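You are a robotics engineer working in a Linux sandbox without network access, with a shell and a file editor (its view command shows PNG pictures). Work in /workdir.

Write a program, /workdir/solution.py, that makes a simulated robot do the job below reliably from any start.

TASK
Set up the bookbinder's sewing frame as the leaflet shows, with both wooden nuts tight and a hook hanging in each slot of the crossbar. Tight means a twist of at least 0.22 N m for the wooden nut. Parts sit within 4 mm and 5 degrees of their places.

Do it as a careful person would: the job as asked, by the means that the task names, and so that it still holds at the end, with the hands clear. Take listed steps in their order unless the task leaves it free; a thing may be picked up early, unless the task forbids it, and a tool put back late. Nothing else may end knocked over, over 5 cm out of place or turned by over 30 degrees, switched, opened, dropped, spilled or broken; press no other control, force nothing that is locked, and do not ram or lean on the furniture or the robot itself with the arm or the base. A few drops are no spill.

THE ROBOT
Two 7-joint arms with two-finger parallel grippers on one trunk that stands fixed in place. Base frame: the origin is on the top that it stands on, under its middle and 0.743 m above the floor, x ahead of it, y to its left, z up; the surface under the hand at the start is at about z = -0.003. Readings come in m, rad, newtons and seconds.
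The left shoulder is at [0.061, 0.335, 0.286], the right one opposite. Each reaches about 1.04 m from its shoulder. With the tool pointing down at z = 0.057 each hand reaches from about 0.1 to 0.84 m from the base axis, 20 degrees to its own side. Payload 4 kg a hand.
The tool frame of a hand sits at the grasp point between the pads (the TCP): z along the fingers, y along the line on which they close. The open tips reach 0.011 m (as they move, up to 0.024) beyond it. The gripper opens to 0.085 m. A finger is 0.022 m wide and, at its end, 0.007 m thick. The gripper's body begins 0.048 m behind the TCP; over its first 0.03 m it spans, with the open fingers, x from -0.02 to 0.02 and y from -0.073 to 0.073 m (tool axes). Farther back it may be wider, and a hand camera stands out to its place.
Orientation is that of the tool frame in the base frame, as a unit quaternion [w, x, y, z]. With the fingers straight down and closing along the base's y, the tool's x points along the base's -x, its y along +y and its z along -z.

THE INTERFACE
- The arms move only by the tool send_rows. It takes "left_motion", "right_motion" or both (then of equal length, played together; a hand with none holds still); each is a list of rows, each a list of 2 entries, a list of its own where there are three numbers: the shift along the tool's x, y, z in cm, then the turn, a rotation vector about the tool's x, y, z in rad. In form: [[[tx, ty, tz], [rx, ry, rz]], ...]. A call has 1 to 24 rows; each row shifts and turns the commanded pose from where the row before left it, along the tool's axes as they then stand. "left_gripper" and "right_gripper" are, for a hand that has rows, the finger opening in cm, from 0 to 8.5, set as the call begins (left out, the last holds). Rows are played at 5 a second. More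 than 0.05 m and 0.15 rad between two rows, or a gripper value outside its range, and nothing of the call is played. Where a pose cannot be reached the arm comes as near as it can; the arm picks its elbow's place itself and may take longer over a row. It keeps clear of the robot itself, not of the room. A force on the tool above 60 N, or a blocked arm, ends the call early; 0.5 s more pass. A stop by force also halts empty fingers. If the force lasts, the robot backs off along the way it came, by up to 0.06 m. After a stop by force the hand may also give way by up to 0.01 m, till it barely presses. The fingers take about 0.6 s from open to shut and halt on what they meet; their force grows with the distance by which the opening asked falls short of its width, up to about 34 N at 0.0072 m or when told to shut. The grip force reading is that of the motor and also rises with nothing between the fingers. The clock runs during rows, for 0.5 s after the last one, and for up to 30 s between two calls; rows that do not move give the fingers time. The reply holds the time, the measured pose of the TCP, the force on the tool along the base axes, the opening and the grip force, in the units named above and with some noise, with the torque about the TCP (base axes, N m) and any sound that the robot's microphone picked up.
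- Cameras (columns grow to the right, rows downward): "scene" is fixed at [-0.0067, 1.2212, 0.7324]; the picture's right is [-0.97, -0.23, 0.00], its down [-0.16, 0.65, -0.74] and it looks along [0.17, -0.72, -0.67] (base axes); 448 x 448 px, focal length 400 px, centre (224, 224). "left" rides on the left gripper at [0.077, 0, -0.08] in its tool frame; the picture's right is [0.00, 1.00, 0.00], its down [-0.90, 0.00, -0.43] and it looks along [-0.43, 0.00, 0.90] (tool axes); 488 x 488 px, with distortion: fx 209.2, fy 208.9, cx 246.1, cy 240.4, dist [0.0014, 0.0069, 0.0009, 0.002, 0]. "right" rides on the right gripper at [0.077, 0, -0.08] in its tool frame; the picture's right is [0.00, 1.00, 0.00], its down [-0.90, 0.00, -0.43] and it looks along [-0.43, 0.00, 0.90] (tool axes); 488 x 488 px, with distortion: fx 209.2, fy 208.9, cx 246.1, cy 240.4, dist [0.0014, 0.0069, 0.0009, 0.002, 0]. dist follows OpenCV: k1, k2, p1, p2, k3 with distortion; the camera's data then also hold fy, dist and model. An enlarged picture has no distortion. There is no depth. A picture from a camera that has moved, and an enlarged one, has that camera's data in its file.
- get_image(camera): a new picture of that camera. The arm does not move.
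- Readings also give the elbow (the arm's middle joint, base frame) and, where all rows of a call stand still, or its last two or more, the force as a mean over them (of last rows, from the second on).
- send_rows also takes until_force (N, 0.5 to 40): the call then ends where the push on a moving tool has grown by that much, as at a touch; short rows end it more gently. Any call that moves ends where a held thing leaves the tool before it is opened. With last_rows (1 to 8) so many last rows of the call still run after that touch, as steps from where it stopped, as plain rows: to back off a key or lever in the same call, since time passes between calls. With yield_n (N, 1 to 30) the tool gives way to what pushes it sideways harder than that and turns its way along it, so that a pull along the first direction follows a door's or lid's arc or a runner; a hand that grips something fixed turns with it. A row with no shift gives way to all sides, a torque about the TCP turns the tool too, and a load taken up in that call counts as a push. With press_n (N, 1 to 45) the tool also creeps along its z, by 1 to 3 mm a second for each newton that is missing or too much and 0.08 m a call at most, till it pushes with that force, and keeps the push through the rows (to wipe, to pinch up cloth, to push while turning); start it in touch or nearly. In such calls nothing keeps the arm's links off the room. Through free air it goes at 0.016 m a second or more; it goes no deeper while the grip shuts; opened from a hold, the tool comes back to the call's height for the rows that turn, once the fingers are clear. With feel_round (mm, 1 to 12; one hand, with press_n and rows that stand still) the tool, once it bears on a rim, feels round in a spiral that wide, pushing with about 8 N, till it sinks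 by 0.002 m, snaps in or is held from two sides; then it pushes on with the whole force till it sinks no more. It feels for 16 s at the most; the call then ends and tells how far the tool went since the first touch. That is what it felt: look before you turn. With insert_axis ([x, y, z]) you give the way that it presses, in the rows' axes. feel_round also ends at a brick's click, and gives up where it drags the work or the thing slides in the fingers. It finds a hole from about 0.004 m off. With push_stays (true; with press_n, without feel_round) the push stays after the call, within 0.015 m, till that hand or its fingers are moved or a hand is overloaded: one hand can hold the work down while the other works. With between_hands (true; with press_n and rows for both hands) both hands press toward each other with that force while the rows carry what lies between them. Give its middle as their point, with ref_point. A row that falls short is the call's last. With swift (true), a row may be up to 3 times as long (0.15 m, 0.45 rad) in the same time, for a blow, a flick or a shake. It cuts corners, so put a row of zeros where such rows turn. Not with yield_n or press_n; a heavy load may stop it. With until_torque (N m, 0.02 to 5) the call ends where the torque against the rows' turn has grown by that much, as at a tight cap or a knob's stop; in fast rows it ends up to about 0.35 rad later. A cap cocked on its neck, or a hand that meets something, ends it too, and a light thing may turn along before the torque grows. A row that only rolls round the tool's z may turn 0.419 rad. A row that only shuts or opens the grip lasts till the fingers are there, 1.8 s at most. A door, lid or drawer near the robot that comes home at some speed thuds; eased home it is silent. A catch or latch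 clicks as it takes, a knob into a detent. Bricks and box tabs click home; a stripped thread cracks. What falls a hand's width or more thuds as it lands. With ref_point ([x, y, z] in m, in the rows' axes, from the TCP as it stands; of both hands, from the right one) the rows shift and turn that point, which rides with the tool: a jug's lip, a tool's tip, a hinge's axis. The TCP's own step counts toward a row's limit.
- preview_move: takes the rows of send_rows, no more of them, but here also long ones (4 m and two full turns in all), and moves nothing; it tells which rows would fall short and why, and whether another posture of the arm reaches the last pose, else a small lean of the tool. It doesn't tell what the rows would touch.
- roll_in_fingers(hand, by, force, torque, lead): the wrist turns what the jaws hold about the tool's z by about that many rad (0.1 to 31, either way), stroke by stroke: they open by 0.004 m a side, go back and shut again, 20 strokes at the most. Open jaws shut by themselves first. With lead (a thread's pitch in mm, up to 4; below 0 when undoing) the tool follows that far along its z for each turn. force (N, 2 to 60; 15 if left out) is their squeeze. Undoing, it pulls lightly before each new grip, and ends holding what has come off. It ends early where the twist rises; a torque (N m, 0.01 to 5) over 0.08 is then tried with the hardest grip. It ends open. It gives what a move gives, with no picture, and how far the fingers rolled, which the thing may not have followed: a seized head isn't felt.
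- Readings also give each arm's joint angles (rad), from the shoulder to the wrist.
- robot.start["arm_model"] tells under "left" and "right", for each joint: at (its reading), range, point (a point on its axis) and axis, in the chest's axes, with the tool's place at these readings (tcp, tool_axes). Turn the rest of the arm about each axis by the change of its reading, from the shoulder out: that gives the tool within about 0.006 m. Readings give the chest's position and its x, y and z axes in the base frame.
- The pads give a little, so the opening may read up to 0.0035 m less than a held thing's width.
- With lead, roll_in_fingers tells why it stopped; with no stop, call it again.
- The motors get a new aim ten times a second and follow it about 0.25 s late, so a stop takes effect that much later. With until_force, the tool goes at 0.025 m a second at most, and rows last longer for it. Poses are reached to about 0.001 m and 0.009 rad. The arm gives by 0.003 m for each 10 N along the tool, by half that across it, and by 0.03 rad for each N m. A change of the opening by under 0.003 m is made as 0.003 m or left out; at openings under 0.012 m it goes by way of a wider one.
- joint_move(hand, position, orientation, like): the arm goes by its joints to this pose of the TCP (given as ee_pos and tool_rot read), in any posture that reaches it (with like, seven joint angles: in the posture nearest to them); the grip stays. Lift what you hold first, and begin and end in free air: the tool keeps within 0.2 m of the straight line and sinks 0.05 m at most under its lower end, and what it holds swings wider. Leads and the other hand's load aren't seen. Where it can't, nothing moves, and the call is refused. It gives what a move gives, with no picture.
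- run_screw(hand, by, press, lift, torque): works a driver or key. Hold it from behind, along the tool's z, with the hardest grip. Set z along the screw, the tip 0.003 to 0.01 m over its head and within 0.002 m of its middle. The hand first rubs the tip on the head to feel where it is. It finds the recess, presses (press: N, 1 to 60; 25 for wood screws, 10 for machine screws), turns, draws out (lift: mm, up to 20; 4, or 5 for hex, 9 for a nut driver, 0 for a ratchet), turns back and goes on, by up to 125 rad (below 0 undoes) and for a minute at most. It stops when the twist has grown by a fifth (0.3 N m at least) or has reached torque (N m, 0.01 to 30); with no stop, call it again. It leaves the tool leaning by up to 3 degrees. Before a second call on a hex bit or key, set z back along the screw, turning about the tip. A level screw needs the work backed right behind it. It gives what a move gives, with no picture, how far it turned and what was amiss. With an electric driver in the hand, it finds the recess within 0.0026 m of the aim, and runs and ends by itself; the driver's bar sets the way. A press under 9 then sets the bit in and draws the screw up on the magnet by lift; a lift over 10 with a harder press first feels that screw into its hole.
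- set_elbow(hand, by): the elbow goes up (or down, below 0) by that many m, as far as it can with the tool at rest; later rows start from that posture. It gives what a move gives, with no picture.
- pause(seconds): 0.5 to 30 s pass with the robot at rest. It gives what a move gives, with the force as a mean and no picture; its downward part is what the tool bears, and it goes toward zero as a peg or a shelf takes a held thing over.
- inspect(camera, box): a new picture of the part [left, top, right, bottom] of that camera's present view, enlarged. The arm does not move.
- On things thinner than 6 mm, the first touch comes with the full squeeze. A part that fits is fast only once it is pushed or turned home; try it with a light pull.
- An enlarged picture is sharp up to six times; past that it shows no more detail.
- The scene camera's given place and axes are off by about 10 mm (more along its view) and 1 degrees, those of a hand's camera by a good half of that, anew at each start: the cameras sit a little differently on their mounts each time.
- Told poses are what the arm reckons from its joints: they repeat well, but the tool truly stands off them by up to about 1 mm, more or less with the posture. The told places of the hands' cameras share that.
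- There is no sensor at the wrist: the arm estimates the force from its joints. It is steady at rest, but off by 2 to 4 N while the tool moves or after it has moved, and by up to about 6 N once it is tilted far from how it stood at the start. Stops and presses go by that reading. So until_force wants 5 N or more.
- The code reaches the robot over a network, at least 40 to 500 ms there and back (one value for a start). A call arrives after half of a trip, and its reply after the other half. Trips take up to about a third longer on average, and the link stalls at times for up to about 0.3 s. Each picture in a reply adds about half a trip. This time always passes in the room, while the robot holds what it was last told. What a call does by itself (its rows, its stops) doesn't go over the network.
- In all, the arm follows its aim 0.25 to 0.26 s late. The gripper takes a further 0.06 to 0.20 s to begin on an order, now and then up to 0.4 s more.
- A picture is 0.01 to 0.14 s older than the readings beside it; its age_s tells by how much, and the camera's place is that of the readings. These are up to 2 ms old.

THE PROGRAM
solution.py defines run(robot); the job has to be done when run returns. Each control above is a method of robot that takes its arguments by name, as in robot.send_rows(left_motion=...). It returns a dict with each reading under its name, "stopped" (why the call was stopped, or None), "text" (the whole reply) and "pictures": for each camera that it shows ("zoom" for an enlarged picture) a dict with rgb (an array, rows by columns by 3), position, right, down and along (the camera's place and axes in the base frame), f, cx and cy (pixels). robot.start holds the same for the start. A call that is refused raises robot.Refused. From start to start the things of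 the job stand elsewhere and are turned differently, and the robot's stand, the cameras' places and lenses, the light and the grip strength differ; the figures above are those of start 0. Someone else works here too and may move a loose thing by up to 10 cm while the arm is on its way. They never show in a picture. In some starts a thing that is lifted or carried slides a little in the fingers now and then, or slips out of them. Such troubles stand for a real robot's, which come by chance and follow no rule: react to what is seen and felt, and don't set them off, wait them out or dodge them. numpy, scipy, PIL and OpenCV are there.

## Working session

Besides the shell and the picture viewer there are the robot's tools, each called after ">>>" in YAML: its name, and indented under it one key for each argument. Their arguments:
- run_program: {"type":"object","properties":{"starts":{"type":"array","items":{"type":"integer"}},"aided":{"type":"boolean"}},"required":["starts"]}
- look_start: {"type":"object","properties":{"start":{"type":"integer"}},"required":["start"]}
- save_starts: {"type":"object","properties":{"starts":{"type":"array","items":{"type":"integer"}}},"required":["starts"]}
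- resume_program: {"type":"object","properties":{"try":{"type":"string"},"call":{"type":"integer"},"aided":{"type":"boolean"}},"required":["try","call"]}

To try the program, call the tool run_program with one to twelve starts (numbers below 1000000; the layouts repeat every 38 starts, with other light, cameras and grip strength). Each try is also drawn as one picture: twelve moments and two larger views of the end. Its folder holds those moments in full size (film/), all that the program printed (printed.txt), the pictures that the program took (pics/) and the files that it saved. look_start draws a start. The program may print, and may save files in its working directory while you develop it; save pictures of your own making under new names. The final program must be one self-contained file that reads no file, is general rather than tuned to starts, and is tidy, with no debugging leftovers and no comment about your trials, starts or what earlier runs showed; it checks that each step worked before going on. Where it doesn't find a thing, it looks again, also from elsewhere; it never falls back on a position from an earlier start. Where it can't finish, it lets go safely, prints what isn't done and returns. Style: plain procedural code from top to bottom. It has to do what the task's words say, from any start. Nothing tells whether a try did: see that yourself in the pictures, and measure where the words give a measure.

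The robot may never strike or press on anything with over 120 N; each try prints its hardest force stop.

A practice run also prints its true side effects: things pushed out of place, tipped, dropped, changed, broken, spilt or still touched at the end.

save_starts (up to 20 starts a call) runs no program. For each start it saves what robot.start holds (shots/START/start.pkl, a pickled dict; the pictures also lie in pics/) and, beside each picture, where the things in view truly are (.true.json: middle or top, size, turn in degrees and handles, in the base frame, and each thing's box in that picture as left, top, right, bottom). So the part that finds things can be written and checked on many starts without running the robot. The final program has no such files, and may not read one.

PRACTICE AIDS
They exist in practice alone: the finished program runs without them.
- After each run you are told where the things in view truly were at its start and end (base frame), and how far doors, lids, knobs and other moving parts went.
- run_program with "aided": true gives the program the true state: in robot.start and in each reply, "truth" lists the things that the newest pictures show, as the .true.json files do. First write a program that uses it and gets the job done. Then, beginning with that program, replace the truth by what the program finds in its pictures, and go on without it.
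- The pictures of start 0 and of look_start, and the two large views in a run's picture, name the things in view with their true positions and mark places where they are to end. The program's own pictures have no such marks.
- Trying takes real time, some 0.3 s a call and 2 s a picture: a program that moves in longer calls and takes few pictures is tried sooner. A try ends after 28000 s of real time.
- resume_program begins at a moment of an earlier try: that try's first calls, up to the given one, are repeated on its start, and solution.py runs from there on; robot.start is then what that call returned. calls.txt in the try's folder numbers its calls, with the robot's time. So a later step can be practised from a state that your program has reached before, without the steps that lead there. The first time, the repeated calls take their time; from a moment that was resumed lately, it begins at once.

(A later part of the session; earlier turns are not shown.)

```bash
cd /workdir; cat src/f_do.py
```

```text
# ---------------------------------------------------------------- looking closely

CLOSE_UPS = {"upright": [[0, 0, 0.185, 0.04], [0, 0, 0.02, 0.04]], "crossbar": [[0, 0, 0.02, 0.09]],
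             "nut": [[0, 0, 0.012, 0.04]], "hook": [[0, 0, -0.015, 0.05]]}
CLOSE_REACHES = (0.008, 0.006, 0.004, 0.002, 0.001)
LEAST_SUPPORT = 0.5


def close_ups(part):
    return moved(part.pose, np.array(CLOSE_UPS[part.kind]) * job.scale)


def look_twice(hand, tool, balls):
    """Goes beside a tool pose and then to it; returns pictures of balls and of the held part from both places."""
    part, pictures = job.held[hand], []
    sides = tool @ shift(y=np.array([-0.07, 0.07]))
    cost = crowding(hand, posture(hand, sides), opening_now(hand), 0.06, load_balls(hand), [part])
    cost[np.abs(posture(hand, sides) - posture(hand, tool)).max(1) > 1] = np.inf
    for move, pose in (travel, sides[cost.argmin()] if np.isfinite(cost.min()) else tool), (slide, tool):
        move(hand, pose)
        pictures += look(hand, np.vstack([close_ups(part), balls]) if part else balls)
    return pictures


def look_at(part, balls):
    """Pictures of balls from a free place over a part, not always the same one."""
    tools, costs = grasps(part.kind, part.pose)
    costs, options = costs + 2 * np.abs(tilt_of(tools)) + job.random.random(len(costs)), []
    for hand in SIDE:
        for distance in (0.09, 0.13, 0.19):
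            views = drawn_back(tools, part.kind, part.pose, distance)
            total = costs + 20 * distance + crowding(hand, posture(hand, views), WIDE_OPEN, 0.06, both_arms=False)
            options.append((total.min() + 0.5 * job.parked[hand], hand, views[total.argmin()]))
    _, hand, view = min(options, key=lambda option: option[0])
    park(OTHER[hand])
    return look_twice(hand, view, balls)


def measure_spin(part, pictures, name, span):
    """Finds how a round part is turned about its axis, by edges that look alike every span."""
    place, poses = part.pose[:3, 3], part.pose @ turn("z", -span / 2) @ turns(round(span / 0.26), span)
    best_fit(part, poses, pictures, [0.0007, 0.0007, 0, 0, 0, 0, 0.12, 0], (0.003, 0.002, 0.001, 0.0005), [name])
    part.pose[:3, 3] = place


def measure_bow(part, pictures, size=240, thickness=16, play=6):
    """Finds how a hook is turned about its shank: its wire has to cover what stands out from the background."""
    poses, scores, pixel = part.pose @ turns(360), np.zeros(360), WIRE_THICKNESS * job.scale / thickness
    wires = apply(poses, WIRE * job.scale)
    middle, span = wires.mean((0, 1)), (np.arange(size) - size / 2) * pixel
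    for picture in pictures:
        eye = picture.pose[:3, 3]
        sight = middle - eye
        across = unit(np.cross(part.pose[:3, 2], sight))
        axes = np.stack([across, np.cross(unit(sight), across)])
        pixels = project(picture, middle + span[:, None] * axes[0] + span[:, None, None] * axes[1])
        patch = np.uint8(np.clip(80 * (log_colours(picture, pixels) - 2.45), 0, 255))
        contrast = np.clip(norm(cv2.absdiff(patch, cv2.medianBlur(patch, 5 * thickness + 1)), axis=-1) / 16 - 1, -1, 1)
        contrast = np.float32(contrast * sample(picture.past_palm, pixels))
        outlines = ((wires - eye) @ axes.T) * (sight @ sight) / ((wires - eye) @ sight)[..., None] / pixel + size / 2 - play
        for k, points in enumerate(outlines):
            mask = cv2.polylines(np.zeros((size - 2 * play,) * 2, np.uint8), [np.int32(16 * points)], False, 255, thickness - 1, cv2.LINE_AA, 4)
            scores[k] += cv2.matchTemplate(contrast, np.float32(mask), cv2.TM_CCORR).max()
    part.pose = poses[gaussian_filter1d(scores, 2, mode="wrap").argmax()]


def measure(part, poses, pictures, leeway, axes=None):
    """Fits a part to close pictures, then its finer edges; returns the support."""
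    hung = part.kind == "hook" and all(map(stands, poses)) and not hand_with(part)
    names = [part.kind] + ["shank"] * (part.kind == "hook" and not hung)
    support = best_fit(part, poses, pictures, leeway, CLOSE_REACHES, names, axes)
    if part.kind == "crossbar":
        fit(part, pictures, np.multiply(leeway, 0.5), (0.002, 0.001), ["crossbar", "chamfers"], axes)
    elif part.kind == "upright" and not part.seat:
        measure_spin(part, pictures, "tenon", np.pi / 2)
    elif hung and not part.seat:
        measure_spin(part, pictures, "rail", np.pi)
    elif part.kind == "hook" and not hung:
        measure_bow(part, [picture for picture in pictures if picture.focal[0] > 1.4 * pictures[0].focal[0]])
    return support


def measure_resting(part, pictures, poses=None, rise=0.003):
    """Measures a part that rests on something, starting from each of poses if any; tells whether it is there."""
    before = part.pose
    poses = [before] if poses is None else poses
    lean = 0.12 if len(poses) > 1 else 0.04 * (abs(before[2, 2]) < 0.9999)
    leeway = [0.005, 0.005, rise, lean * (part.kind != "crossbar"), lean, 0.02 if part.seat else 0.1, 0, 0]
    if measure(part, poses, pictures, leeway, shift(*middle_of(part)) @ turn("z", heading(before[:3, 0]))) < LEAST_SUPPORT:
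        part.pose = before
        return False
    slant = np.cross(part.pose[:3, 2], [0, 0, np.sign(part.pose[2, 2])])
    if norm(slant) < (0.03 if part.kind == "crossbar" else 0.12):
        part.pose = motion([*middle_of(part), *slant]) @ shift(*-middle_of(part)) @ part.pose
    return True


def measure_held(hand, pictures):
    """Measures how the part sits in the fingers, where it may have slid and turned; tells whether it was seen."""
    part, tool = job.held[hand], tool_now(hand)
    carried = [SimpleNamespace(**{**vars(p), "pose": tool @ inv(p.tool) @ p.pose, "tool": tool}) for p in pictures]
    pads = tool @ shift(z=tip_length(opening_now(hand)) - PAD) @ turn("y", -tilt_of(tool))
    drops, tilts = grid(np.arange(0, 0.04 if part.kind == "upright" else 0.016, 0.008), [0, -0.08, 0.08, -0.16, 0.16]).T
    poses = shift(z=-drops) @ pads @ turn("y", tilts) @ inv(pads) @ tool @ part.in_hand
    leeway = [0.0005 if part.kind in ("nut", "hook") else 0.003, 0.0005, 0.004, 0.004, 0.03, 0.004, 0, 0]
    seen = measure(part, poses, carried, leeway, pads) >= LEAST_SUPPORT
    if seen:
        part.in_hand = inv(tool) @ part.pose
    part.pose = tool @ part.in_hand
    return seen


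def measure_base(base, pictures):
    """Measures the bed or the seated crossbar; what is built on it goes along."""
    before = base.pose
    if measure(base, [before], pictures, [0.004, 0.004, 0.002, 0, 0, 0.02, 0, 0]) < LEAST_SUPPORT:
        base.pose = before
        raise Trouble(f"the {base.kind} is not where it was")
    for part in job.parts:
        if part.seat and part.seat.base is base:
            part.pose = base.pose @ inv(before) @ part.pose


def lose(part):
    """Forgets a part, so that it is sought anew around where it last was."""
    job.parts = [other for other in job.parts if other is not part]
    job.held = {hand: None if held is part else held for hand, held in job.held.items()}
    job.lost_at = middle_of(part)[:2]


def confirm(part, pictures):
    """Checks that a part is where it was put, if need be from elsewhere."""
    if not (measure_resting(part, pictures) or measure_resting(part, look_at(part, close_ups(part)))):
        lose(part)
        raise Trouble(f"the {part.kind} is not where it was put")


def examine(kind):
    """Looks closely at what may be the missing parts of a kind; tells whether none is missing any more."""
    if len(parts_of(kind)) < COUNT[kind]:
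        for part, poses in [(part, poses) for part, poses in suspects(kind) if is_wanted(part)][:4]:
            if is_wanted(part):
                job.doubts.append(part.pose[:3, 3])
                pictures = look_at(part, [[*middle_of(part), 0.12 if kind in SPINE else 0.055]])
                if measure_resting(part, pictures, poses, 0.006) and is_wanted(part):
                    add_part(part)
    return len(parts_of(kind)) == COUNT[kind]


def seek(kind):
    """Maps the table anew to find missing parts, first only around where one was lost."""
    spot, job.lost_at = job.lost_at, None
    if spot is None:
        survey()
    else:
        survey(spot, 0.38)
    if not examine(kind):
        raise Trouble(f"one {kind} is not to be seen")


# ---------------------------------------------------------------- handling the parts

SEARCH = np.array([[0, 0, 0], [0, 0, 1], [0, 0, -1], [0, 1, 0], [0, -1, 0], [1, 0, 0], [-1, 0, 0]])
YAW_STEP = {"upright": 0.04, "crossbar": 0.012, "nut": 0.0, "hook": 0.12}
TURNING_FREELY, TIGHT, MOST_TWIST = 0.07, 0.26, 0.5  # N m


def pick_up(part, seat):
    """Goes over a part, measures it, grips it so that it can reach the seat, and lifts it; returns the hand."""
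    measured = False
    for _ in range(4):
        cost, hand, grasp = plan_move(part, part.pose, seat)
        if np.isinf(cost):
            raise Trouble(f"no grasp takes the {part.kind} to its place")
        hover = drawn_back(grasp, part.kind, part.pose)
        change = inv(job.aim[hand]) @ hover
        if measured and norm(change[:3, 3]) < 0.025 and norm(rotation_vector(change)) < 0.45:
            break
        park(OTHER[hand])
        measured = measure_resting(part, look_twice(hand, hover, close_ups(part)))
        if not measured:
            job.doubts.append(part.pose[:3, 3])
            lose(part)
            raise Trouble(f"the {part.kind} is not where it was")
    else:
        raise Trouble(f"the {part.kind} keeps moving")
    width, in_hand, middle = grip_width(part.kind, part.pose), inv(grasp) @ part.pose, middle_of(part)
    part.tried.append(grasp)
    slide(hand, hover, **{hand + "_gripper": 100 * (width + SPARE)})
    if slide(hand, grasp, 0.005, until_force=7) and tool_now(hand)[2, 3] > grasp[2, 3] + 0.003:
        raise Trouble(f"the fingers met something on their way to the {part.kind}")
    if not measure_resting(part, look(hand, close_ups(part)), rise=0) or norm(middle_of(part) - middle) > 0.004:
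        raise Trouble(f"the {part.kind} is not between the fingers")
    set_grip(hand, 0)
    if not -0.005 < opening_now(hand) - width < 0.002:
        set_grip(hand, width + SPARE)
        raise Trouble(f"the fingers missed the {part.kind}")
    job.held[hand], part.in_hand, part.width, part.setbacks = part, in_hand, width, 0
    if slide(hand, shift(z=0.02) @ hover, 0.01):
        raise Trouble(f"lifting the {part.kind} was stopped: {job.reading['stopped']}")
    return hand


def line_up(hand, seat, goal):
    """Measures the held part and its seat, from beside goal and from above it; returns the goal as it then is."""
    part = job.held[hand]
    above = shift(z=seat.entry + 0.05) @ goal @ inv(part.in_hand)
    mouth = [*goal[:2, 3], seat.base.pose[2, 3] if seat.base is job.bed else goal[2, 3], 0.2 if part.kind == "crossbar" else 0.05]
    pictures = look_twice(hand, above, [mouth])
    if not measure_held(hand, pictures) and seat.base:
        raise Trouble(f"the {part.kind} is not to be seen in the fingers")
    if seat.base:
        measure_base(seat.base, pictures)
    return goals_of(seat)[nearest(goals_of(seat), part.pose)]


def lower(hand, seat, goal):
    """Lowers the held part toward goal, truing its line on the way; returns how far it stops above goal.

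    Where it meets the rim, it is lifted again and tried a little to each side.
    """
    part, correction = job.held[hand], np.zeros(2)
    tip = np.array([[0, 0, -seat.entry * (part.kind == "hook")]])
    for height in seat.entry + np.array([0.024, 0.016, 0.009, 0.004]):
        slide(hand, shift(*correction, height) @ goal @ inv(part.in_hand), 0.015)
        correction += (apply(goal, tip) - apply(part.pose, tip))[0, :2]
    for x, y, yaw in SEARCH * [0.0015, 0.0015, YAW_STEP[part.kind]]:
        tool = shift(*correction) @ goal @ shift(x, y) @ turn("z", yaw) @ inv(part.in_hand)
        slide(hand, shift(z=height) @ tool, 0.003)
        slide(hand, shift(z=-0.003) @ tool, 0.003, until_force=6.5)
        short = tool_now(hand)[2, 3] - tool[2, 3]
        if short < seat.proud + 0.003:
            slide(hand, shift(z=short + 0.001) @ tool)
            break
        height = min(short, seat.entry) + 0.005
    return short


def put_down(hand, seat):
    """Carries the held part over its seat, measures both, lowers it home and lets go."""
    part = job.held[hand]
    part.setbacks += 1
    for _ in range(4):
        tools = goals_of(seat) @ inv(part.in_hand)
        costs = place_cost(hand, tools, part.width, part, seat) + 0.3 * norm(rotation_vector(inv(tools) @ job.aim[hand]), axis=1)
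        if np.isinf(costs.min()):
            raise Trouble(f"the {part.kind} cannot reach its place as it is held")
        goal = line_up(hand, seat, goals_of(seat)[costs.argmin()])
        if norm(rotation_vector(inv(goal) @ part.pose)) < 0.15:
            short = lower(hand, seat, goal)
            if short < seat.proud + 0.003:
                break
            slide(hand, shift(z=seat.entry + 0.025 - short) @ job.aim[hand], 0.01)
    else:
        raise Trouble(f"the {part.kind} does not go in")
    job.held[hand], part.pose = None, goal
    if seat.base:
        part.pose, part.seat = shift(z=short * (part.kind == "nut")) @ goals_of(seat)[0], seat
    set_grip(hand, part.width + SPARE)
    slide(hand, shift(z=HOVER + max(part_balls(part)[:, 2].max() - job.aim[hand][2, 3], 0)) @ job.aim[hand], 0.015)
    set_grip(hand, WIDE_OPEN)
    confirm(part, look_twice(hand, job.aim[hand], close_ups(part)))


def set_aside(hand):
    spares = sorted(spare_seats(job.held[hand]), key=lambda spare: plan_for(job.held[hand], spare))
    if not spares:
        raise Trouble(f"there is no room to set the {job.held[hand].kind} down")
    put_down(hand, spares[0])


def twist_now(hand):
    return job.reading[hand + "_moment"][2]


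def let_nut_go(hand):
    """Opens the fingers at rest; returns the twist that they had held, which is free of the reading's drift."""
    play(hand, [STILL, STILL])
    held = twist_now(hand)
    set_grip(hand, WIDTH["nut"] * job.scale + SPARE)
    job.aim[hand] = tool_now(hand)
    return held - twist_now(hand)


def greatest_twist(hand, poses):
    """Turns the nut on through these poses until it stands a tight twist; returns the twist that it stood."""
    greatest = 0.0
    for k, pose in enumerate(poses):
        if opening_now(hand) > WIDTH["nut"] * job.scale + SPARE / 2:
            idle = twist_now(hand)
            set_grip(hand, 0)
        follow(hand, [pose])
        if twist_now(hand) - idle > TIGHT or k == len(poses) - 1:
            greatest = max(greatest, let_nut_go(hand))
            if greatest > TIGHT:
                break
    return greatest


def tighten(nut):
    """Turns a nut down stroke by stroke; once it no longer turns freely, its twist is tried."""
    hand, stroke = plan_turning(nut)
    park(OTHER[hand])
    if not measure_resting(nut, look_twice(hand, shift(z=HOVER) @ stroke[0], close_ups(nut))):
        confirm(nut, look_at(nut, close_ups(nut)))
        park(OTHER[hand])
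        travel(hand, shift(z=HOVER) @ stroke[0])
    stroke = shift(*(nut.pose - goals_of(nut.seat)[0])[:2, 3]) @ stroke
    sinking = shift(z=-np.arange(len(stroke)) * TURN_STEP * PITCH / (2 * np.pi)) @ stroke
    nudges = nut.pose @ turn("z", -0.07 * np.arange(1, 12)) @ inv(nut.pose) @ stroke[0]
    set_grip(hand, WIDTH["nut"] * job.scale + SPARE)
    if slide(hand, stroke[0], 0.005, until_force=7):
        raise Trouble("the fingers met something on their way to the nut")
    for _ in range(int(50 / TURN_STEP / len(stroke)) + 2):
        set_grip(hand, 0)
        follow(hand, sinking[nearest(stroke, job.aim[hand]) + 1:], until_torque=MOST_TWIST)
        twist = let_nut_go(hand)
        follow(hand, stroke[:nearest(stroke, job.aim[hand]) + 1:2][::-1], swift=True)
        if TURNING_FREELY < twist <= TIGHT:
            twist = greatest_twist(hand, nudges)
        if twist > TIGHT:
            break
    slide(hand, shift(z=HOVER) @ job.aim[hand], 0.015)
    set_grip(hand, WIDE_OPEN)
    nut.pose, nut.tight = goals_of(nut.seat)[0], twist > TIGHT
    confirm(nut, look_twice(hand, job.aim[hand], close_ups(nut)))
    if not nut.tight:
        raise Trouble("the nut does not come tight")


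# ---------------------------------------------------------------- the job

def open_seats():
    """The empty seats of the leaflet's next step."""
    bar = next(iter(parts_of("crossbar")), None)
    steps = [("upright", job.bed, shift(POST_X, 0, -TENON)), ("crossbar", job.bed, shift([0], 0, SHOULDER_HEIGHT - TENON)),
             ("nut", bar, shift(POST_X, 0, BAR_HEIGHT)), ("hook", bar, shift(SLOT_X, 0, BAR_HEIGHT))]
    for kind, base, poses in steps:
        taken = [part.seat.pose for part in parts_of(kind) if part.seat]
        seats = [new_seat(kind, base, pose) for pose in sized(poses) if all(norm(pose - other) > 0.02 for other in taken)]
        if seats:
            return seats
    return []


def next_step():
    """Does the next thing that the job needs; returns False once all is done and checked."""
    if job.bed is None:
        survey()
        find_bed()
        take_stock()
        for kind in COUNT:
            examine(kind)
        return True
    for nut in parts_of("nut"):
        if nut.seat and not nut.tight:
            tighten(nut)
            return True
    seats = open_seats()
    if not seats:
        pictures = look_at(parts_of("crossbar")[0], [])
        for part in parts_of("nut") + parts_of("hook"):
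            confirm(part, pictures)
        return False
    loose = [part for part in parts_of(seats[0].kind) if not part.seat]
    held = [part for part in loose if hand_with(part)]
    if held and held[0].setbacks > 2:
        set_aside(hand_with(held[0]))
    elif not held and len(loose) < len(seats):
        seek(seats[0].kind)
    else:
        cost, part, seat = min(((plan_for(part, seat), part, seat) for part in held or loose for seat in seats),
                               key=lambda option: option[0])
        if np.isinf(cost):
            seat = spare_seat(part, seat)
        put_down(hand_with(part) or pick_up(part, seat), seat)
    return True


def back_off():
    """After trouble: takes the hands from the work, upward or along the fingers."""
    for hand in SIDE:
        steps = np.linspace(0, HOVER, 8)
        poses = np.vstack([job.aim[hand] @ shift(z=-steps * (job.held[hand] is None)), shift(z=steps) @ job.aim[hand]])
        cost = crowding(hand, posture(hand, poses), opening_now(hand), 0.04, load_balls(hand), [job.held[hand]])
        slide(hand, poses[cost.argmin() if np.isfinite(cost.min()) else -1], 0.015)
        if job.held[hand] is None:
            set_grip(hand, WIDE_OPEN)


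def clear_hands():
    for hand in SIDE:
        if job.held[hand]:
            set_aside(hand)
        park(hand)


def persist(step, most):
    """Repeats a step until it has nothing left to do, backing off after each trouble."""
    troubled = False
    for _ in range(most):
        try:
            if troubled:
                back_off()
            troubled = False
            if not step():
                return
        except (Trouble, job.robot.Refused) as trouble:
            print("Trouble:", trouble)
            troubled = True


def run(robot):
    begin(robot)
    persist(next_step, 40)
    persist(clear_hands, 3)
    for kind, count in COUNT.items():
        done = sum(bool(part.seat) and (part.tight or kind != "nut") for part in parts_of(kind))
        if done < count:
            print(f"Not done: {count - done} of {count} {kind}(s) not fitted")
```

```bash
cd /workdir; cat dev/wrap.py; cat dev/lg.sh; cat dev/off.py; cat dev/stats.py; cat dev/ed.py; cat solution.py
```

```text
"""Development wrapper: runs dev/main.py, logs against the truth and saves what the fits saw."""
import sys,pickle,time,traceback,copy,os
import numpy as np
np.set_printoptions(precision=1,suppress=True,linewidth=200,legacy='1.25')
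NAME={'bed':'sewing frame bed','upright':'frame upright','crossbar':'crossbar','nut':'wooden nut','hook':'tape hook'}
CENTRE={'bed':(0,-.049,-.017),'upright':(0,0,.1065),'crossbar':(0,0,.01),'nut':(0,0,.0125),'hook':(0,0,-.0193)}
STRIP=False
def go(robot,M,max_trouble=99,body=None):
    j=M.job; log=open('log.txt','w'); truth={'now':[],'all':[]}; recs=[]; t0=time.time()
    def L(*a): print('%6.1f'%j.reading.get('time',0),*a,file=log,flush=True)
    class Spy:
        start=robot.start; Refused=robot.Refused
        def __getattr__(s,name):
            f=getattr(robot,name)
            def g(**kw):
                if 'until_torque' in kw and max(j.reading[h+'_finger_force'] for h in M.SIDE)>41 and STRIP: kw['until_torque']=3
                try: r=f(**kw)
                except robot.Refused as e:
                    h=kw.get('hand'); L('REFUSED',name,e,h and j.reading[h+'_joint angles'],np.round(kw.get('like',0),2).tolist()); raise
                if r.get('truth'): truth['last']=r['truth']
                if r.get('truth') and r.get('pictures'):
                    truth['now']=list(r['truth'])+(truth['now'] if name=='inspect' else [])
                    for t in r['truth']:
                        if not any(t['name']==u['name'] and np.allclose(t['centre'],u['centre'],atol=.003) for u in truth['all']): truth['all'].append(t)
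                if name in('send_rows','joint_move','roll_in_fingers'):
                    h=kw.get('hand') or ('left' if 'left_motion' in kw else 'right')
                    extra=[l[:170] for l in r['text'].split('\n') if l and not l.startswith(('left_','right_','chest','time','left joints','right joints','stopped'))]
                    opts={k:v for k,v in kw.items() if k not in(h+'_motion','hand','position','orientation','like')}
                    if r['stopped'] or extra or opts: print('%6.1f'%r['time'],'  ',name[:5],h[0],opts,'p',r[h+'_ee_pos'],'F',r[h+'_force'],'M',r[h+'_moment'],'w',r[h+'_grip_width'],(r['stopped'] or '').replace('the force on the tool changed by as much as was asked','force')[:200],extra or '',file=log,flush=True)
                return r
            return g
    np_=M.new_picture
    def new_picture(hand,data):
        p=np_(hand,data); p.data=dict(data,rgb=np.asarray(data['rgb'],np.uint8)); p.reading={k:v for k,v in j.reading.items() if k not in('pictures','text','truth')}; return p
    M.new_picture=new_picture
    def err(part):
        c=M.apply(part.pose,np.array([CENTRE[part.kind]])*j.scale)[0]; ts=[t for t in truth['now'] if t['name']==NAME[part.kind]] or [t for t in truth['all'] if t['name']==NAME[part.kind]]
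        if not ts: return 'at %s'%(c*1000)
        t=min(ts,key=lambda t:np.linalg.norm(c-t['centre'])); sym={'upright':90,'nut':1,'hook':360 if part.pose[2,3]>.15 else 180}.get(part.kind,180); yaw=np.degrees(np.arctan2(part.pose[1,0],part.pose[0,0]))
        return 'at %s err %s yaw %.1f tilt %.1f/%s'%((c*1000).round(),(c-t['centre'])*1000,(yaw-t['yaw']+sym/2)%sym-sym/2,np.degrees(np.arccos(min(1,part.pose[2,2]))),t['tilt'])
    def record(tag,part,before,pictures,support):
        L(tag,part.kind,'sup %.2f'%support,'moved',(part.pose-before)[:3,3]*1000,err(part))
        recs.append(1); pickle.dump([dict(tag=tag,kind=part.kind,before=before,after=part.pose,support=support,pictures=[(p.hand,p.data,p.reading) for p in pictures],truth=truth['now'],scale=j.scale,table=j.table,mount=dict(j.mount),others=[(q.kind,q.pose) for q in j.parts if q is not part],held={h:(q.kind,q.in_hand,q.pose) for h,q in j.held.items() if q and q is not part})],open('fits%03d.pkl'%len(recs),'wb'))
    me=M.measure
    def measure(part,poses,pictures,*a,**k):
        b=poses[0]; s=me(part,poses,pictures,*a,**k); record({'measure_held':'held','measure_base':'base'}.get(sys._getframe(1).f_code.co_name,'rest'),part,b,pictures,s); return s
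    M.measure=measure
    ts=M.take_stock; su=M.suspects; surveys=[]
    def snapshot():
        snap=dict(raw=[(p.hand,p.data,p.reading) for p in j.pictures],depths=[p.depth for p in j.pictures],votes=list(j.votes),cloud=j.cloud,mount=dict(j.mount),known_free=j.known_free,reading=j.pictures[-1].reading if j.pictures else None,truth=list(truth['all']),scale=j.scale,table=j.table,parts=[(q.kind,q.pose) for q in j.parts])
        pickle.dump(snap,open('survey%s.pkl'%(len(surveys) or ''),'wb')); surveys.append(1); truth['now']=[]
    def take_stock():
        snapshot(); ts(); L('stock scale %.4f table %.1f'%(j.scale,j.table*1000),'bed',err(j.bed))
        for p in j.parts: L('  found',p.kind,err(p))
    def suspects(kind):
        snapshot(); r=su(kind)
        for p,poses in [e for e in r if M.is_wanted(e[0])][:3]: L('  suspect',len(surveys)-1,kind,len(poses),err(p))
        return r
    M.take_stock=take_stock; M.suspects=suspects
    sv=M.survey
    def survey(*a): truth['all'].clear(); sv(*a)
    M.survey=survey; states=[]
    def state():
        pickle.dump({k:v for k,v in vars(j).items() if k not in('robot','pictures','first_pictures','reading')}|dict(reading={k:v for k,v in j.reading.items() if k!='pictures'}),open('state%d.pkl'%len(states),'wb')); states.append(1); return len(states)-1
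    def traced(name,show=lambda r:''):
        f=getattr(M,name)
        def g(*a,**k):
            name in('lower','let_nut_go','plan_turning') or L('>',name,*[x if isinstance(x,str) else getattr(x,'kind','') for x in a])
            try: r=f(*a,**k)
            except M.Trouble as e: L('!!',name,e,'state',state()); raise
            if show(r): L('<',name,show(r))
            return r
        setattr(M,name,g)
    for n in('survey','put_down','tighten','seek','set_aside','spare_seat','look_at'): traced(n)
    traced('pick_up',lambda h:'%s tilt %.0f'%(h,np.degrees(M.tilt_of(j.aim[h])))); traced('lower',lambda r:'short %.1f'%(r*1000))
    traced('plan_turning',lambda r:'%s tilt %.0f n %d'%(r[0],np.degrees(M.tilt_of(r[1][0])),len(r[1])))
    traced('let_nut_go',lambda r:'%.2f'%r)
    bo=M.back_off; count=[]
    def back_off(*a):
        count.append(1)
        if len(count)>max_trouble: raise KeyboardInterrupt
        return bo(*a)
    M.back_off=back_off
    try: body(Spy(),L,truth,recs,record) if body else M.run(Spy())
    except KeyboardInterrupt: print('stopped by the wrapper')
    except Exception: traceback.print_exc(file=log); print(traceback.format_exc()[-400:])
    state(); L('end; real %.0f s, cpu %.0f s, %d MB'%(time.time()-t0,time.process_time(),__import__('resource').getrusage(0).ru_maxrss/1024))
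#!/bin/bash
# lg.sh run from to [all]
awk -v a=$2 -v b=$3 '$1>=a && $1<=b' /workdir/runs/$1/log.txt | { [ -n "$4" ] && cat || grep -v "send_"; } | sed -E "s/ moved \[[^]]*\]//; s/stopped in row ([0-9]+) \([a-z ]*\)/stop \1/; s/; the commanded pose.*//; s/([0-9]\.[0-9]{4})[0-9]+/\1/g; s/  +/ /g" | cut -c1-170
import sys,os; sys.path.insert(0,'/workdir/dev'); os.system('python /workdir/dev/build.py')
import main as M, pickle, numpy as np, time, cv2, glob
from mont import mont
from truth import things
np.set_printoptions(precision=4,suppress=True,linewidth=200,legacy='1.25')
j=M.job
def load(run,n=''):
    d=pickle.load(open(f'/workdir/runs/{run}/survey{n}.pkl','rb')); j.snapshot=d
    class R: start=d['reading']
    M.begin(R); j.mount=d['mount']; j.votes=d['votes'] if 'depths' in d else []; j.cloud=d['cloud']; j.known_free=d['known_free']
    for hand,data,reading in d['raw']:
        j.reading=reading; p=M.new_picture(hand,data); p.rgb=data['rgb']
        if 'depths' in d: p.depth=d['depths'][len(j.pictures)]; j.pictures.append(p)
        else: M.add_to_map(p)
    if 'depths' not in d:
        d['depths']=[p.depth for p in j.pictures]; d['votes']=j.votes; pickle.dump(d,open(f'/workdir/runs/{run}/survey.pkl','wb'))
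    j.reading=d['reading']; M.rebuild_map()
    T=list(d['truth']); i=int(run.split('start')[1])%38
    for t in things(i if i!=9 else 47):
        if not any(t['name']==u['name'] and np.allclose(t['centre'][:2],u['centre'][:2],atol=.004) for u in T): T.append(t)
    return T
def topview(T=(),k=2):
    X=j.cloud; H=np.full((220,140),-1.,np.float32); i=np.round((X[:,1]+1)/.01).astype(int); c=np.round((X[:,0]+.3)/.01).astype(int); ok=(i>=0)&(c>=0)&(i<220)&(c<140)
    np.maximum.at(H,(i[ok],c[ok]),X[ok,2]); v=cv2.applyColorMap(np.clip((H+.05)*255/.35,0,255).astype(np.uint8),cv2.COLORMAP_TURBO)[...,::-1]*(H>-.5)[...,None]
    G=M.grid(np.arange(220)*.01-1,np.arange(140)*.01-.3)[:,::-1]; out=((G@j.room[:,:2].T+j.room[:,2]).max(1)>0).reshape(220,140); v[out&(H<-.5)]=70
    v=cv2.resize(v.astype(np.uint8),None,fx=k,fy=k,interpolation=0); px=lambda p:(int((p[0]+.305)*100*k),int((p[1]+1.005)*100*k))
    for t in T:
        if t['name'] in('wooden nut','frame upright','crossbar','tape hook'): cv2.circle(v,px(t['centre']),4,(255,255,255))
    for p in j.pictures: cv2.circle(v,px(p.pose[:3,3]),1,(255,0,255),-1)
    return np.ascontiguousarray(v[::-1])
RUNS=sorted([f.split('/')[3] for f in glob.glob('/workdir/runs/014_*/survey.pkl')],key=lambda r:int(r.split('start')[1]))

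NAME={'bed':'sewing frame bed','upright':'frame upright','crossbar':'crossbar','nut':'wooden nut','hook':'tape hook'}
def truepose(kind,t,s):
    c=np.array(t['centre']); T=M.shift(*c)@M.turn('z',np.radians(t['yaw']))
    if kind=='upright' and t['tilt']>45: T=T@M.turn('x',-np.pi/2)
    return T@M.shift(*(np.array({'bed':(0,.049,.017),'upright':(0,0,-.1065),'crossbar':(0,0,-.01),'nut':(0,0,-.0125),'hook':(0,0,.0193)}[kind])*s))
def tscale(T): b=[t for t in T if t['name']=='sewing frame bed'][0]; return b['size'][0]/.34,b['foot_top_z'][0]

def recs(run): return [r for f in sorted(glob.glob(f'/workdir/runs/{run}/fits*.pkl')) for r in pickle.load(open(f,'rb'))]
def setup(r):
    class R: start=r['pictures'][0][2]
    M.begin(R); j.mount=r['mount']; j.scale=r['scale']; j.table=r['table']; j.parts=[M.new_part(k,p) for k,p in r['others']]; pics=[]
    for h,d,rd in r['pictures']:
        j.reading=rd; p=M.new_picture(h,d); p.rgb=d['rgb']; pics.append(p)
    for h,(k,ih,P) in r.get('held',{}).items():
        q=[q for q in j.parts if q.kind==k and np.allclose(q.pose,P)][0]; q.in_hand=ih; j.held[h]=q
    if r['tag']=='held':
        for p in pics: p.pose=pics[-1].tool@np.linalg.inv(p.tool)@p.pose; p.tool=pics[-1].tool
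    return M.new_part(r['kind'],r['before']),pics
def true_of(r):
    ts=[t for t in r['truth'] if t['name']==NAME[r['kind']]]
    return min((truepose(r['kind'],t,r['scale']) for t in ts),key=lambda P:np.linalg.norm(P[:3,3]-r['after'][:3,3])) if ts else None
def draw(p,part,names,k=1.5,crop=None):
    im=cv2.resize(p.rgb,None,fx=k,fy=k,interpolation=cv2.INTER_CUBIC); E=np.vstack([M.EDGES[n] for n in names]); X=M.outline(p,part.pose,E)[0]; seen=M.in_sight(p,part,X)
    for u,s in zip((M.project(p,X)+.5)*k-.5,seen):
        if s: cv2.circle(im,(int(u[0]*16),int(u[1]*16)),18,(0,255,255),-1,cv2.LINE_AA,4)
    return im
def load2(run,n):
    """a later survey, with the first one's pictures"""
    load(run); first=j.pictures; T0=j.snapshot['truth']; s=pickle.load(open(f'/workdir/runs/{run}/survey1.pkl','rb'))['scale']
    ghosts=[M.new_part(k,truepose(k,t,s)) for t in load(run) for k in M.COUNT if t['name']==NAME[k]]
    load(run,n); d=j.snapshot; j.first_pictures=first; j.scale,j.table=d['scale'],d['table']; j.parts=[M.new_part(k,p) for k,p in d['parts']]; j.surveys=2
    j.first_places=np.vstack([M.part_balls(g) for g in ghosts]); j.erased+=[M.part_balls(p)[:,:3] for p in j.parts]; M.rebuild_map()
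    j.bed=M.new_part('bed',truepose('bed',[t for t in T0 if t['name']==NAME['bed']][0],s))
    return d['truth']
def state(run,n):
    vars(j).update(pickle.load(open(f'/workdir/runs/{run}/state{n}.pkl','rb'))); j.pictures=[]
"""stats.py pattern : fit errors by tag and kind, from the logs"""
import sys,glob,re,numpy as np
np.set_printoptions(precision=2,suppress=True,linewidth=200,legacy='1.25')
D={}
for f in sorted(glob.glob('/workdir/runs/'+sys.argv[1]+'/log.txt')):
    kind=None
    for l in open(f):
        m=re.search(r'(rest|held|base) (\w+) sup ([\d.]+).* at \[([^]]*)\] err \[([^]]*)\] yaw (\S+) tilt ([\d.]+)/(\d+)',l)
        if m:
            e=np.array(m[5].split(),float); z=float(m[4].split()[2]); kind=m[2] if m[1]!='base' else kind
            if np.abs(e).max()<9: D.setdefault((m[2],m[1]+('*' if m[1]=='rest' and z>150 else '')),[]).append((float(m[3]),np.hypot(*e[:2]),e[2],abs(float(m[6])),abs(float(m[7])-float(m[8]))))
        m=re.search(r'short (\S+)',l)
        if m: D.setdefault((kind,'short'),[]).append(float(m[1]))
for k,v in sorted(D.items()):
    v=np.array(v)
    if k[1]=='short': print(k,np.sort(v).round(1).tolist() if len(v)<16 else np.percentile(v,[0,5,25,50,75,90,95,100]).round(1)); continue
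    print('%-9s%-6s n%3d sup %.2f min %.2f | xy %.1f max %.1f | z %.1f [%.1f %.1f] | yaw %.1f max %.1f | tilt %.1f max %.1f'%(*k,len(v),v[:,0].mean(),v[:,0].min(),v[:,1].mean(),v[:,1].max(),v[:,2].mean(),v[:,2].min(),v[:,2].max(),np.median(v[:,3]),v[:,3].max(),np.median(v[:,4]),v[:,4].max()))
def sub(f,a,b,n=1):
    s=open('/workdir/src/'+f).read(); assert s.count(a)==n,(f,a,s.count(a)); open('/workdir/src/'+f,'w').write(s.replace(a,b))
def fn(f,name,new):
    s=open('/workdir/src/'+f).read(); i=s.index('def '+name+'('); k=s.find('\n\n\n',i); k=len(s)-1 if k<0 else k
    open('/workdir/src/'+f,'w').write(s[:i]+new.strip('\n')+s[k:] if new else s[:i]+s[k+3:])
import sys; sys.path.insert(0,'/workdir/dev')
import main as M, wrap
wrap.STRIP=True
def run(robot): wrap.go(robot,M,max_trouble=6)
```

```bash
cd /workdir; for r in runs/029_*; do echo == $r; grep -n '!!' $r/log.txt | cut -c1-170; done; ls runs/029_start18 | head -30
```

```text
== runs/029_start13
31: 416.4 !! pick_up the right arm finds no free way state 0
35: 421.4 !! pick_up the right arm finds no free way state 1
39: 425.5 !! pick_up the right arm finds no free way state 2
43: 429.7 !! pick_up the right arm finds no free way state 3
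47: 433.8 !! pick_up the right arm finds no free way state 4
51: 437.9 !! pick_up the right arm finds no free way state 5
55: 441.9 !! pick_up the right arm finds no free way state 6
== runs/029_start15
247:1342.1 !! put_down the hook slipped out of the fingers state 0
260:1501.8 !! spare_seat no grasp takes the hook to its place state 1
264:1514.8 !! spare_seat no grasp takes the hook to its place state 2
268:1521.1 !! spare_seat no grasp takes the hook to its place state 3
272:1527.3 !! spare_seat no grasp takes the hook to its place state 4
276:1533.5 !! spare_seat no grasp takes the hook to its place state 5
280:1539.8 !! spare_seat no grasp takes the hook to its place state 6
== runs/029_start18
20: 284.7 !! put_down the upright slipped out of the fingers state 0
165: 872.8 !! tighten the nut does not come tight state 1
230: 963.5 !! tighten the nut does not come tight state 2
295:1055.6 !! tighten the nut does not come tight state 3
360:1151.0 !! tighten the nut does not come tight state 4
425:1243.5 !! tighten the nut does not come tight state 5
490:1334.5 !! tighten the nut does not come tight state 6
== runs/029_start19
35: 352.1 !! put_down the upright slipped out of the fingers state 0
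168: 880.4 !! tighten the nut does not come tight state 1
213: 995.3 !! put_down the nut slipped out of the fingers state 2
247:1207.9 !! put_down the nut is not to be seen in the fingers state 3
326:1455.4 !! tighten the nut does not come tight state 4
== runs/029_start21
50: 379.3 !! put_down the crossbar slipped out of the fingers state 0
163: 859.4 !! tighten the nut does not come tight state 1
229:1008.5 !! tighten the nut does not come tight state 2
299:1183.8 !! tighten the nut does not come tight state 3
365:1308.2 !! tighten the nut does not come tight state 4
432:1444.9 !! tighten the nut does not come tight state 5
579:2016.2 !! put_down the hook does not go in state 6
== runs/029_start29
253:1093.6 !! put_down the hook slipped out of the fingers state 0
281:1283.7 !! spare_seat no grasp takes the hook to its place state 1
285:1289.2 !! spare_seat no grasp takes the hook to its place state 2
289:1294.4 !! spare_seat no grasp takes the hook to its place state 3
293:1299.7 !! spare_seat no grasp takes the hook to its place state 4
297:1304.9 !! spare_seat no grasp takes the hook to its place state 5
301:1310.2 !! spare_seat no grasp takes the hook to its place state 6
== runs/029_start33
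144: 688.6 !! tighten the nut does not come tight state 0
209: 795.6 !! tighten the nut does not come tight state 1
274: 905.0 !! tighten the nut does not come tight state 2
339:1012.7 !! tighten the nut does not come tight state 3
404:1118.6 !! tighten the nut does not come tight state 4
469:1225.8 !! tighten the nut does not come tight state 5
534:1330.9 !! tighten the nut does not come tight state 6
== runs/029_start34
67: 417.5 !! put_down the nut slipped out of the fingers state 0
84: 521.6 !! pick_up the nut slipped out of the fingers state 1
259:1200.5 !! put_down the hook slipped out of the fingers state 2
272:1296.7 !! look_at the left arm finds no free way state 3
273:1296.7 !! seek the left arm finds no free way state 4
292:1472.1 !! put_down the hook slipped out of the fingers state 5
303:1580.6 !! spare_seat no grasp takes the hook to its place state 6
307:1592.4 !! spare_seat no grasp takes the hook to its place state 7
== runs/029_start35
144: 757.6 !! tighten the nut does not come tight state 0
209: 852.6 !! tighten the nut does not come tight state 1
274: 946.9 !! tighten the nut does not come tight state 2
339:1043.4 !! tighten the nut does not come tight state 3
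404:1139.9 !! tighten the nut does not come tight state 4
469:1239.8 !! tighten the nut does not come tight state 5
534:1335.0 !! tighten the nut does not come tight state 6
== runs/029_start4
46: 368.9 !! pick_up the crossbar is not between the fingers state 0
51: 392.9 !! pick_up the crossbar is not where it was state 1
246:1223.3 !! put_down the hook does not go in state 2
calls.txt
film
film.png
fits001.pkl
fits002.pkl
fits003.pkl
fits004.pkl
fits005.pkl
fits006.pkl
fits007.pkl
fits008.pkl
fits009.pkl
fits010.pkl
fits011.pkl
fits012.pkl
fits013.pkl
fits014.pkl
fits015.pkl
fits016.pkl
fits017.pkl
fits018.pkl
fits019.pkl
fits020.pkl
fits021.pkl
fits022.pkl
fits023.pkl
fits024.pkl
fits025.pkl
fits026.pkl
fits027.pkl
```

```bash
cd /workdir; dev/lg.sh 029_start33 560 740 a | cut -c1-200
```

```text
 564.9 send_ l {'until_torque': 0.5} p [0.1799, 0.4425, 0.2133] F [-0.3, -1.2, 0.0] M [0.24, -0.07, -0.11] w 0.0387 
 568.5 send_ l {'until_torque': 0.5} p [0.1799, 0.4427, 0.2132] F [-1.3, -0.7, -0.5] M [0.12, -0.25, -0.1] w 0.0387 
 570.8 send_ l {'left_gripper': 5.5091} p [0.1798, 0.4426, 0.2142] F [-0.5, -1.0, 0.0] M [0.22, -0.27, -0.15] w 0.0557 
 570.8 < let_nut_go 0.01
 575.8 send_ l {'swift': True} p [0.1804, 0.4426, 0.2143] F [-0.8, -0.8, 0.4] M [0.09, -0.33, -0.08] w 0.0557 
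 577.1 send_ l {'left_gripper': 0} p [0.1804, 0.4426, 0.2144] F [-0.2, -0.1, 0.1] M [0.12, -0.05, -0.06] w 0.0387 
 583.4 send_ l {'until_torque': 0.5} p [0.1799, 0.4429, 0.2139] F [-0.6, 0.2, 0.1] M [0.05, -0.09, 0.04] w 0.0387 
 587.1 send_ l {'until_torque': 0.5} p [0.1801, 0.443, 0.2143] F [-0.4, -0.3, -0.5] M [-0.12, 0.12, -0.09] w 0.0387 
 590.0 send_ l {'left_gripper': 5.5091} p [0.1799, 0.443, 0.2139] F [-0.3, -1.9, -1.3] M [0.39, -0.22, -0.06] w 0.055 
 590.0 < let_nut_go -0.03
 595.0 send_ l {'swift': True} p [0.1808, 0.4418, 0.2151] F [0.0, 0.5, -1.3] M [-0.17, -0.12, -0.11] w 0.055 
 596.3 send_ l {'left_gripper': 0} p [0.1807, 0.4419, 0.2151] F [0.0, -1.9, -1.3] M [0.27, 0.01, -0.1] w 0.0381 
 601.8 send_ l {'until_torque': 0.5} p [0.1803, 0.4423, 0.2145] F [0.9, -1.3, -0.3] M [0.28, -0.11, -0.11] w 0.0381 
 605.5 send_ l {'until_torque': 0.5} p [0.1802, 0.4418, 0.2142] F [0.9, -1.0, -0.9] M [0.11, 0.14, -0.06] w 0.0381 
 607.8 send_ l {'left_gripper': 5.5091} p [0.1803, 0.4421, 0.2146] F [1.3, -0.6, -0.4] M [0.07, 0.12, -0.07] w 0.0547 
 607.8 < let_nut_go -0.01
 612.8 send_ l {'swift': True} p [0.18, 0.4424, 0.2146] F [0.0, -2.1, -1.3] M [0.28, 0.01, -0.06] w 0.0547 
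 614.6 send_ l {'left_gripper': 0} p [0.18, 0.4424, 0.2146] F [0.1, -2.0, -1.1] M [0.3, 0.03, -0.06] w 0.0387 
 620.2 send_ l {'until_torque': 0.5} p [0.1802, 0.4428, 0.2142] F [0.6, -1.4, -1.0] M [0.05, 0.04, -0.04] w 0.0387 
 623.9 send_ l {'until_torque': 0.5} p [0.1798, 0.4425, 0.214] F [0.4, -1.9, -0.9] M [0.19, 0.15, -0.05] w 0.0387 
 626.3 send_ l {'left_gripper': 5.5091} p [0.1798, 0.4422, 0.2146] F [0.5, -2.2, -1.4] M [0.22, 0.07, -0.08] w 0.0547 
 626.3 < let_nut_go 0.02
 631.2 send_ l {'swift': True} p [0.1806, 0.4426, 0.2139] F [0.4, 0.5, 0.3] M [-0.02, 0.04, -0.1] w 0.0547 
 633.0 send_ l {'left_gripper': 0} p [0.1806, 0.4425, 0.2141] F [0.6, 0.3, 1.1] M [0.04, 0.05, -0.09] w 0.0387 
 638.6 send_ l {'until_torque': 0.5} p [0.1803, 0.4424, 0.214] F [-1.6, 0.2, -1.2] M [-0.08, -0.46, -0.09] w 0.0387 
 642.4 send_ l {'until_torque': 0.5} p [0.1799, 0.4426, 0.2141] F [-0.7, -1.1, -1.1] M [0.19, -0.04, -0.03] w 0.0387 
 644.8 send_ l {'left_gripper': 5.5091} p [0.1801, 0.4423, 0.2143] F [-0.1, -1.9, -1.1] M [0.13, -0.14, -0.08] w 0.0557 
 644.8 < let_nut_go 0.03
 649.8 send_ l {'swift': True} p [0.1806, 0.4426, 0.2147] F [1.3, -1.9, 0.0] M [0.19, 0.33, -0.07] w 0.0557 
 651.1 send_ l {'left_gripper': 0} p [0.1805, 0.4427, 0.2149] F [0.9, -2.0, 0.3] M [0.19, 0.24, -0.07] w 0.0381 
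 655.2 send_ l {'until_torque': 0.5} p [0.18, 0.4427, 0.2144] F [0.6, -1.2, 0.5] M [0.21, -0.16, 0.03] w 0.0381 stop 18: the torque grew by the amount asked
 657.6 send_ l {'left_gripper': 5.5091} p [0.1799, 0.4427, 0.2144] F [0.4, -1.2, 0.6] M [0.17, -0.04, 0.09] w 0.0547 
 657.6 < let_nut_go -0.04
 660.1 send_ l {'swift': True} p [0.1804, 0.4422, 0.2149] F [-0.3, -0.9, -0.5] M [0.06, -0.15, 0.02] w 0.0547 
 661.9 send_ l {'left_gripper': 0} p [0.1803, 0.4422, 0.2149] F [-0.6, -0.9, -0.7] M [0.04, -0.22, 0.06] w 0.0384 
 665.3 send_ l {'until_torque': 0.5} p [0.1797, 0.4429, 0.214] F [-2.0, -0.9, -0.2] M [0.0, -0.38, -0.16] w 0.0384 stop 10: the torque grew by the amount asked
 667.7 send_ l {'left_gripper': 5.5091} p [0.1798, 0.443, 0.214] F [-0.6, -0.4, -1.3] M [-0.02, -0.23, -0.08] w 0.0557 
 667.7 < let_nut_go -0.09
 669.5 send_ l {'swift': True} p [0.1805, 0.4425, 0.2144] F [-0.1, -2.4, -0.1] M [0.25, -0.04, -0.04] w 0.0557 
 671.1 send_ l {'left_gripper': 0} p [0.1804, 0.4425, 0.2144] F [0.0, -2.0, 0.5] M [0.22, -0.04, -0.06] w 0.0384 
 672.2 send_ l {'until_torque': 0.5} p [0.1804, 0.4424, 0.2141] F [0.0, -0.9, -0.8] M [0.02, -0.1, -0.25] w 0.0387 stop 3: the torque grew by the amount asked
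 674.6 send_ l {'left_gripper': 5.5091} p [0.1803, 0.4426, 0.2141] F [0.2, -0.2, -1.0] M [0.03, -0.03, -0.02] w 0.0547 
 674.6 < let_nut_go -0.24
 675.5 send_ l {'swift': True} p [0.1799, 0.4431, 0.2148] F [-1.1, -0.4, -0.3] M [-0.11, -0.2, -0.07] w 0.0547 
 678.5 send_ l {'left_gripper': 8.5} p [0.1795, 0.443, 0.2845] F [-0.4, 0.3, 0.6] M [-0.26, -0.1, -0.12] w 0.0851 
 688.6 rest nut sup 0.75 at [180. 443. 202.] err [-0.3 -1.5 0.2] yaw 0.2 tilt 0.0/0
 688.6 !! tighten the nut does not come tight state 0
 691.2 send_ l {'left_gripper': 8.5} p [0.1798, 0.4422, 0.2844] F [-0.5, 0.0, 0.2] M [-0.07, -0.02, -0.13] w 0.0851 
 693.0 send_ r {'right_gripper': 8.5} p [0.33, -0.4607, 0.4201] F [1.9, 1.6, -1.3] M [-0.18, 0.22, 0.01] w 0.0851 
 693.0 > tighten nut
 693.0 < plan_turning left tilt -0 n 40
 699.8 rest nut sup 0.74 at [180. 442. 202.] err [-0.2 -1.5 -0. ] yaw 0.2 tilt 0.0/0
 701.6 send_ l {'left_gripper': 5.5091} p [0.1807, 0.4411, 0.2843] F [-0.4, -0.5, -0.4] M [0.16, -0.02, -0.12] w 0.055 
 705.4 send_ l {'until_force': 7} p [0.1802, 0.4423, 0.2138] F [-0.3, -0.5, 0.0] M [0.08, -0.04, -0.04] w 0.055 
 707.2 send_ l {'left_gripper': 0} p [0.1803, 0.4426, 0.2141] F [-0.8, -0.6, 0.5] M [0.11, -0.16, -0.11] w 0.0384 
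 709.2 send_ l {'until_torque': 0.5} p [0.1797, 0.4428, 0.2141] F [1.5, -1.6, -0.3] M [0.17, 0.06, -0.06] w 0.0381 stop 5: the torque grew by the amount asked
 711.6 send_ l {'left_gripper': 5.5091} p [0.1798, 0.4432, 0.214] F [0.4, -0.9, -1.1] M [0.2, -0.03, 0.04] w 0.0547 
 711.6 < let_nut_go -0.14
 712.7 send_ l {'swift': True} p [0.1801, 0.4428, 0.2144] F [-0.6, -0.1, -2.3] M [-0.03, -0.3, 0.0] w 0.0547 
 714.0 send_ l {'left_gripper': 0} p [0.1798, 0.4427, 0.2143] F [-0.1, -0.4, -1.8] M [0.03, -0.21, 0.04] w 0.0384 
 716.2 send_ l {'until_torque': 0.5} p [0.1799, 0.443, 0.2143] F [-1.3, -2.2, 0.6] M [0.36, -0.28, -0.03] w 0.0381 stop 6: the torque grew by the amount asked
 718.4 send_ l {'left_gripper': 5.5091} p [0.1799, 0.443, 0.2142] F [-1.5, -2.3, 0.5] M [0.35, -0.27, 0.03] w 0.0547 
 718.4 < let_nut_go -0.05
 719.7 send_ l {'swift': True} p [0.18, 0.4428, 0.2149] F [0.1, -0.7, -1.5] M [0.09, -0.21, -0.05] w 0.0547 
 721.5 send_ l {'left_gripper': 0} p [0.1798, 0.4426, 0.2147] F [-0.5, -1.2, -0.9] M [0.2, -0.35, -0.06] w 0.0384 
 723.7 send_ l {'until_torque': 0.5} p [0.1799, 0.4431, 0.2147] F [0.9, -0.9, 0.2] M [0.13, -0.05, -0.07] w 0.0381 stop 6: the torque grew by the amount asked
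 726.1 send_ l {'left_gripper': 5.5091} p [0.1799, 0.4431, 0.2147] F [0.3, -1.0, 0.2] M [0.16, -0.08, -0.07] w 0.0547 
 726.1 < let_nut_go 0.03
 727.4 send_ l {'swift': True} p [0.1796, 0.4429, 0.2143] F [-0.1, 0.7, -0.1] M [-0.23, -0.18, -0.18] w 0.0547 
 729.2 send_ l {'left_gripper': 0} p [0.1796, 0.4427, 0.2143] F [-0.1, 0.4, -0.2] M [-0.17, -0.15, -0.2] w 0.0384 
 730.4 send_ l {'until_torque': 0.5} p [0.1798, 0.4426, 0.2143] F [-0.7, -2.1, 0.1] M [0.11, -0.2, -0.23] w 0.0387 stop 3: the torque grew by the amount asked
 732.6 send_ l {'left_gripper': 5.5091} p [0.1797, 0.4428, 0.2142] F [-0.8, -1.2, -0.1] M [0.08, -0.23, -0.03] w 0.0547 
 732.6 < let_nut_go -0.13
 733.5 send_ l {'swift': True} p [0.1798, 0.4428, 0.2141] F [-0.4, -0.2, 0.1] M [0.03, -0.18, -0.09] w 0.0547 
 735.3 send_ l {'left_gripper': 0} p [0.1799, 0.4428, 0.2142] F [-0.5, -0.1, 0.3] M [0.0, -0.18, -0.09] w 0.0384 
 736.4 send_ l {'until_torque': 0.5} p [0.1796, 0.443, 0.2142] F [-0.2, -2.8, 0.0] M [0.35, -0.16, -0.12] w 0.0387 stop 2: the torque grew by the amount asked
 738.8 send_ l {'left_gripper': 5.5091} p [0.1796, 0.4431, 0.2142] F [-0.2, -2.4, -0.3] M [0.36, -0.16, 0.06] w 0.0557 
 738.8 < let_nut_go -0.13
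 739.7 send_ l {'swift': True} p [0.1796, 0.4431, 0.2141] F [-1.0, -3.2, -1.0] M [0.49, -0.36, 0.0] w 0.0557 
```

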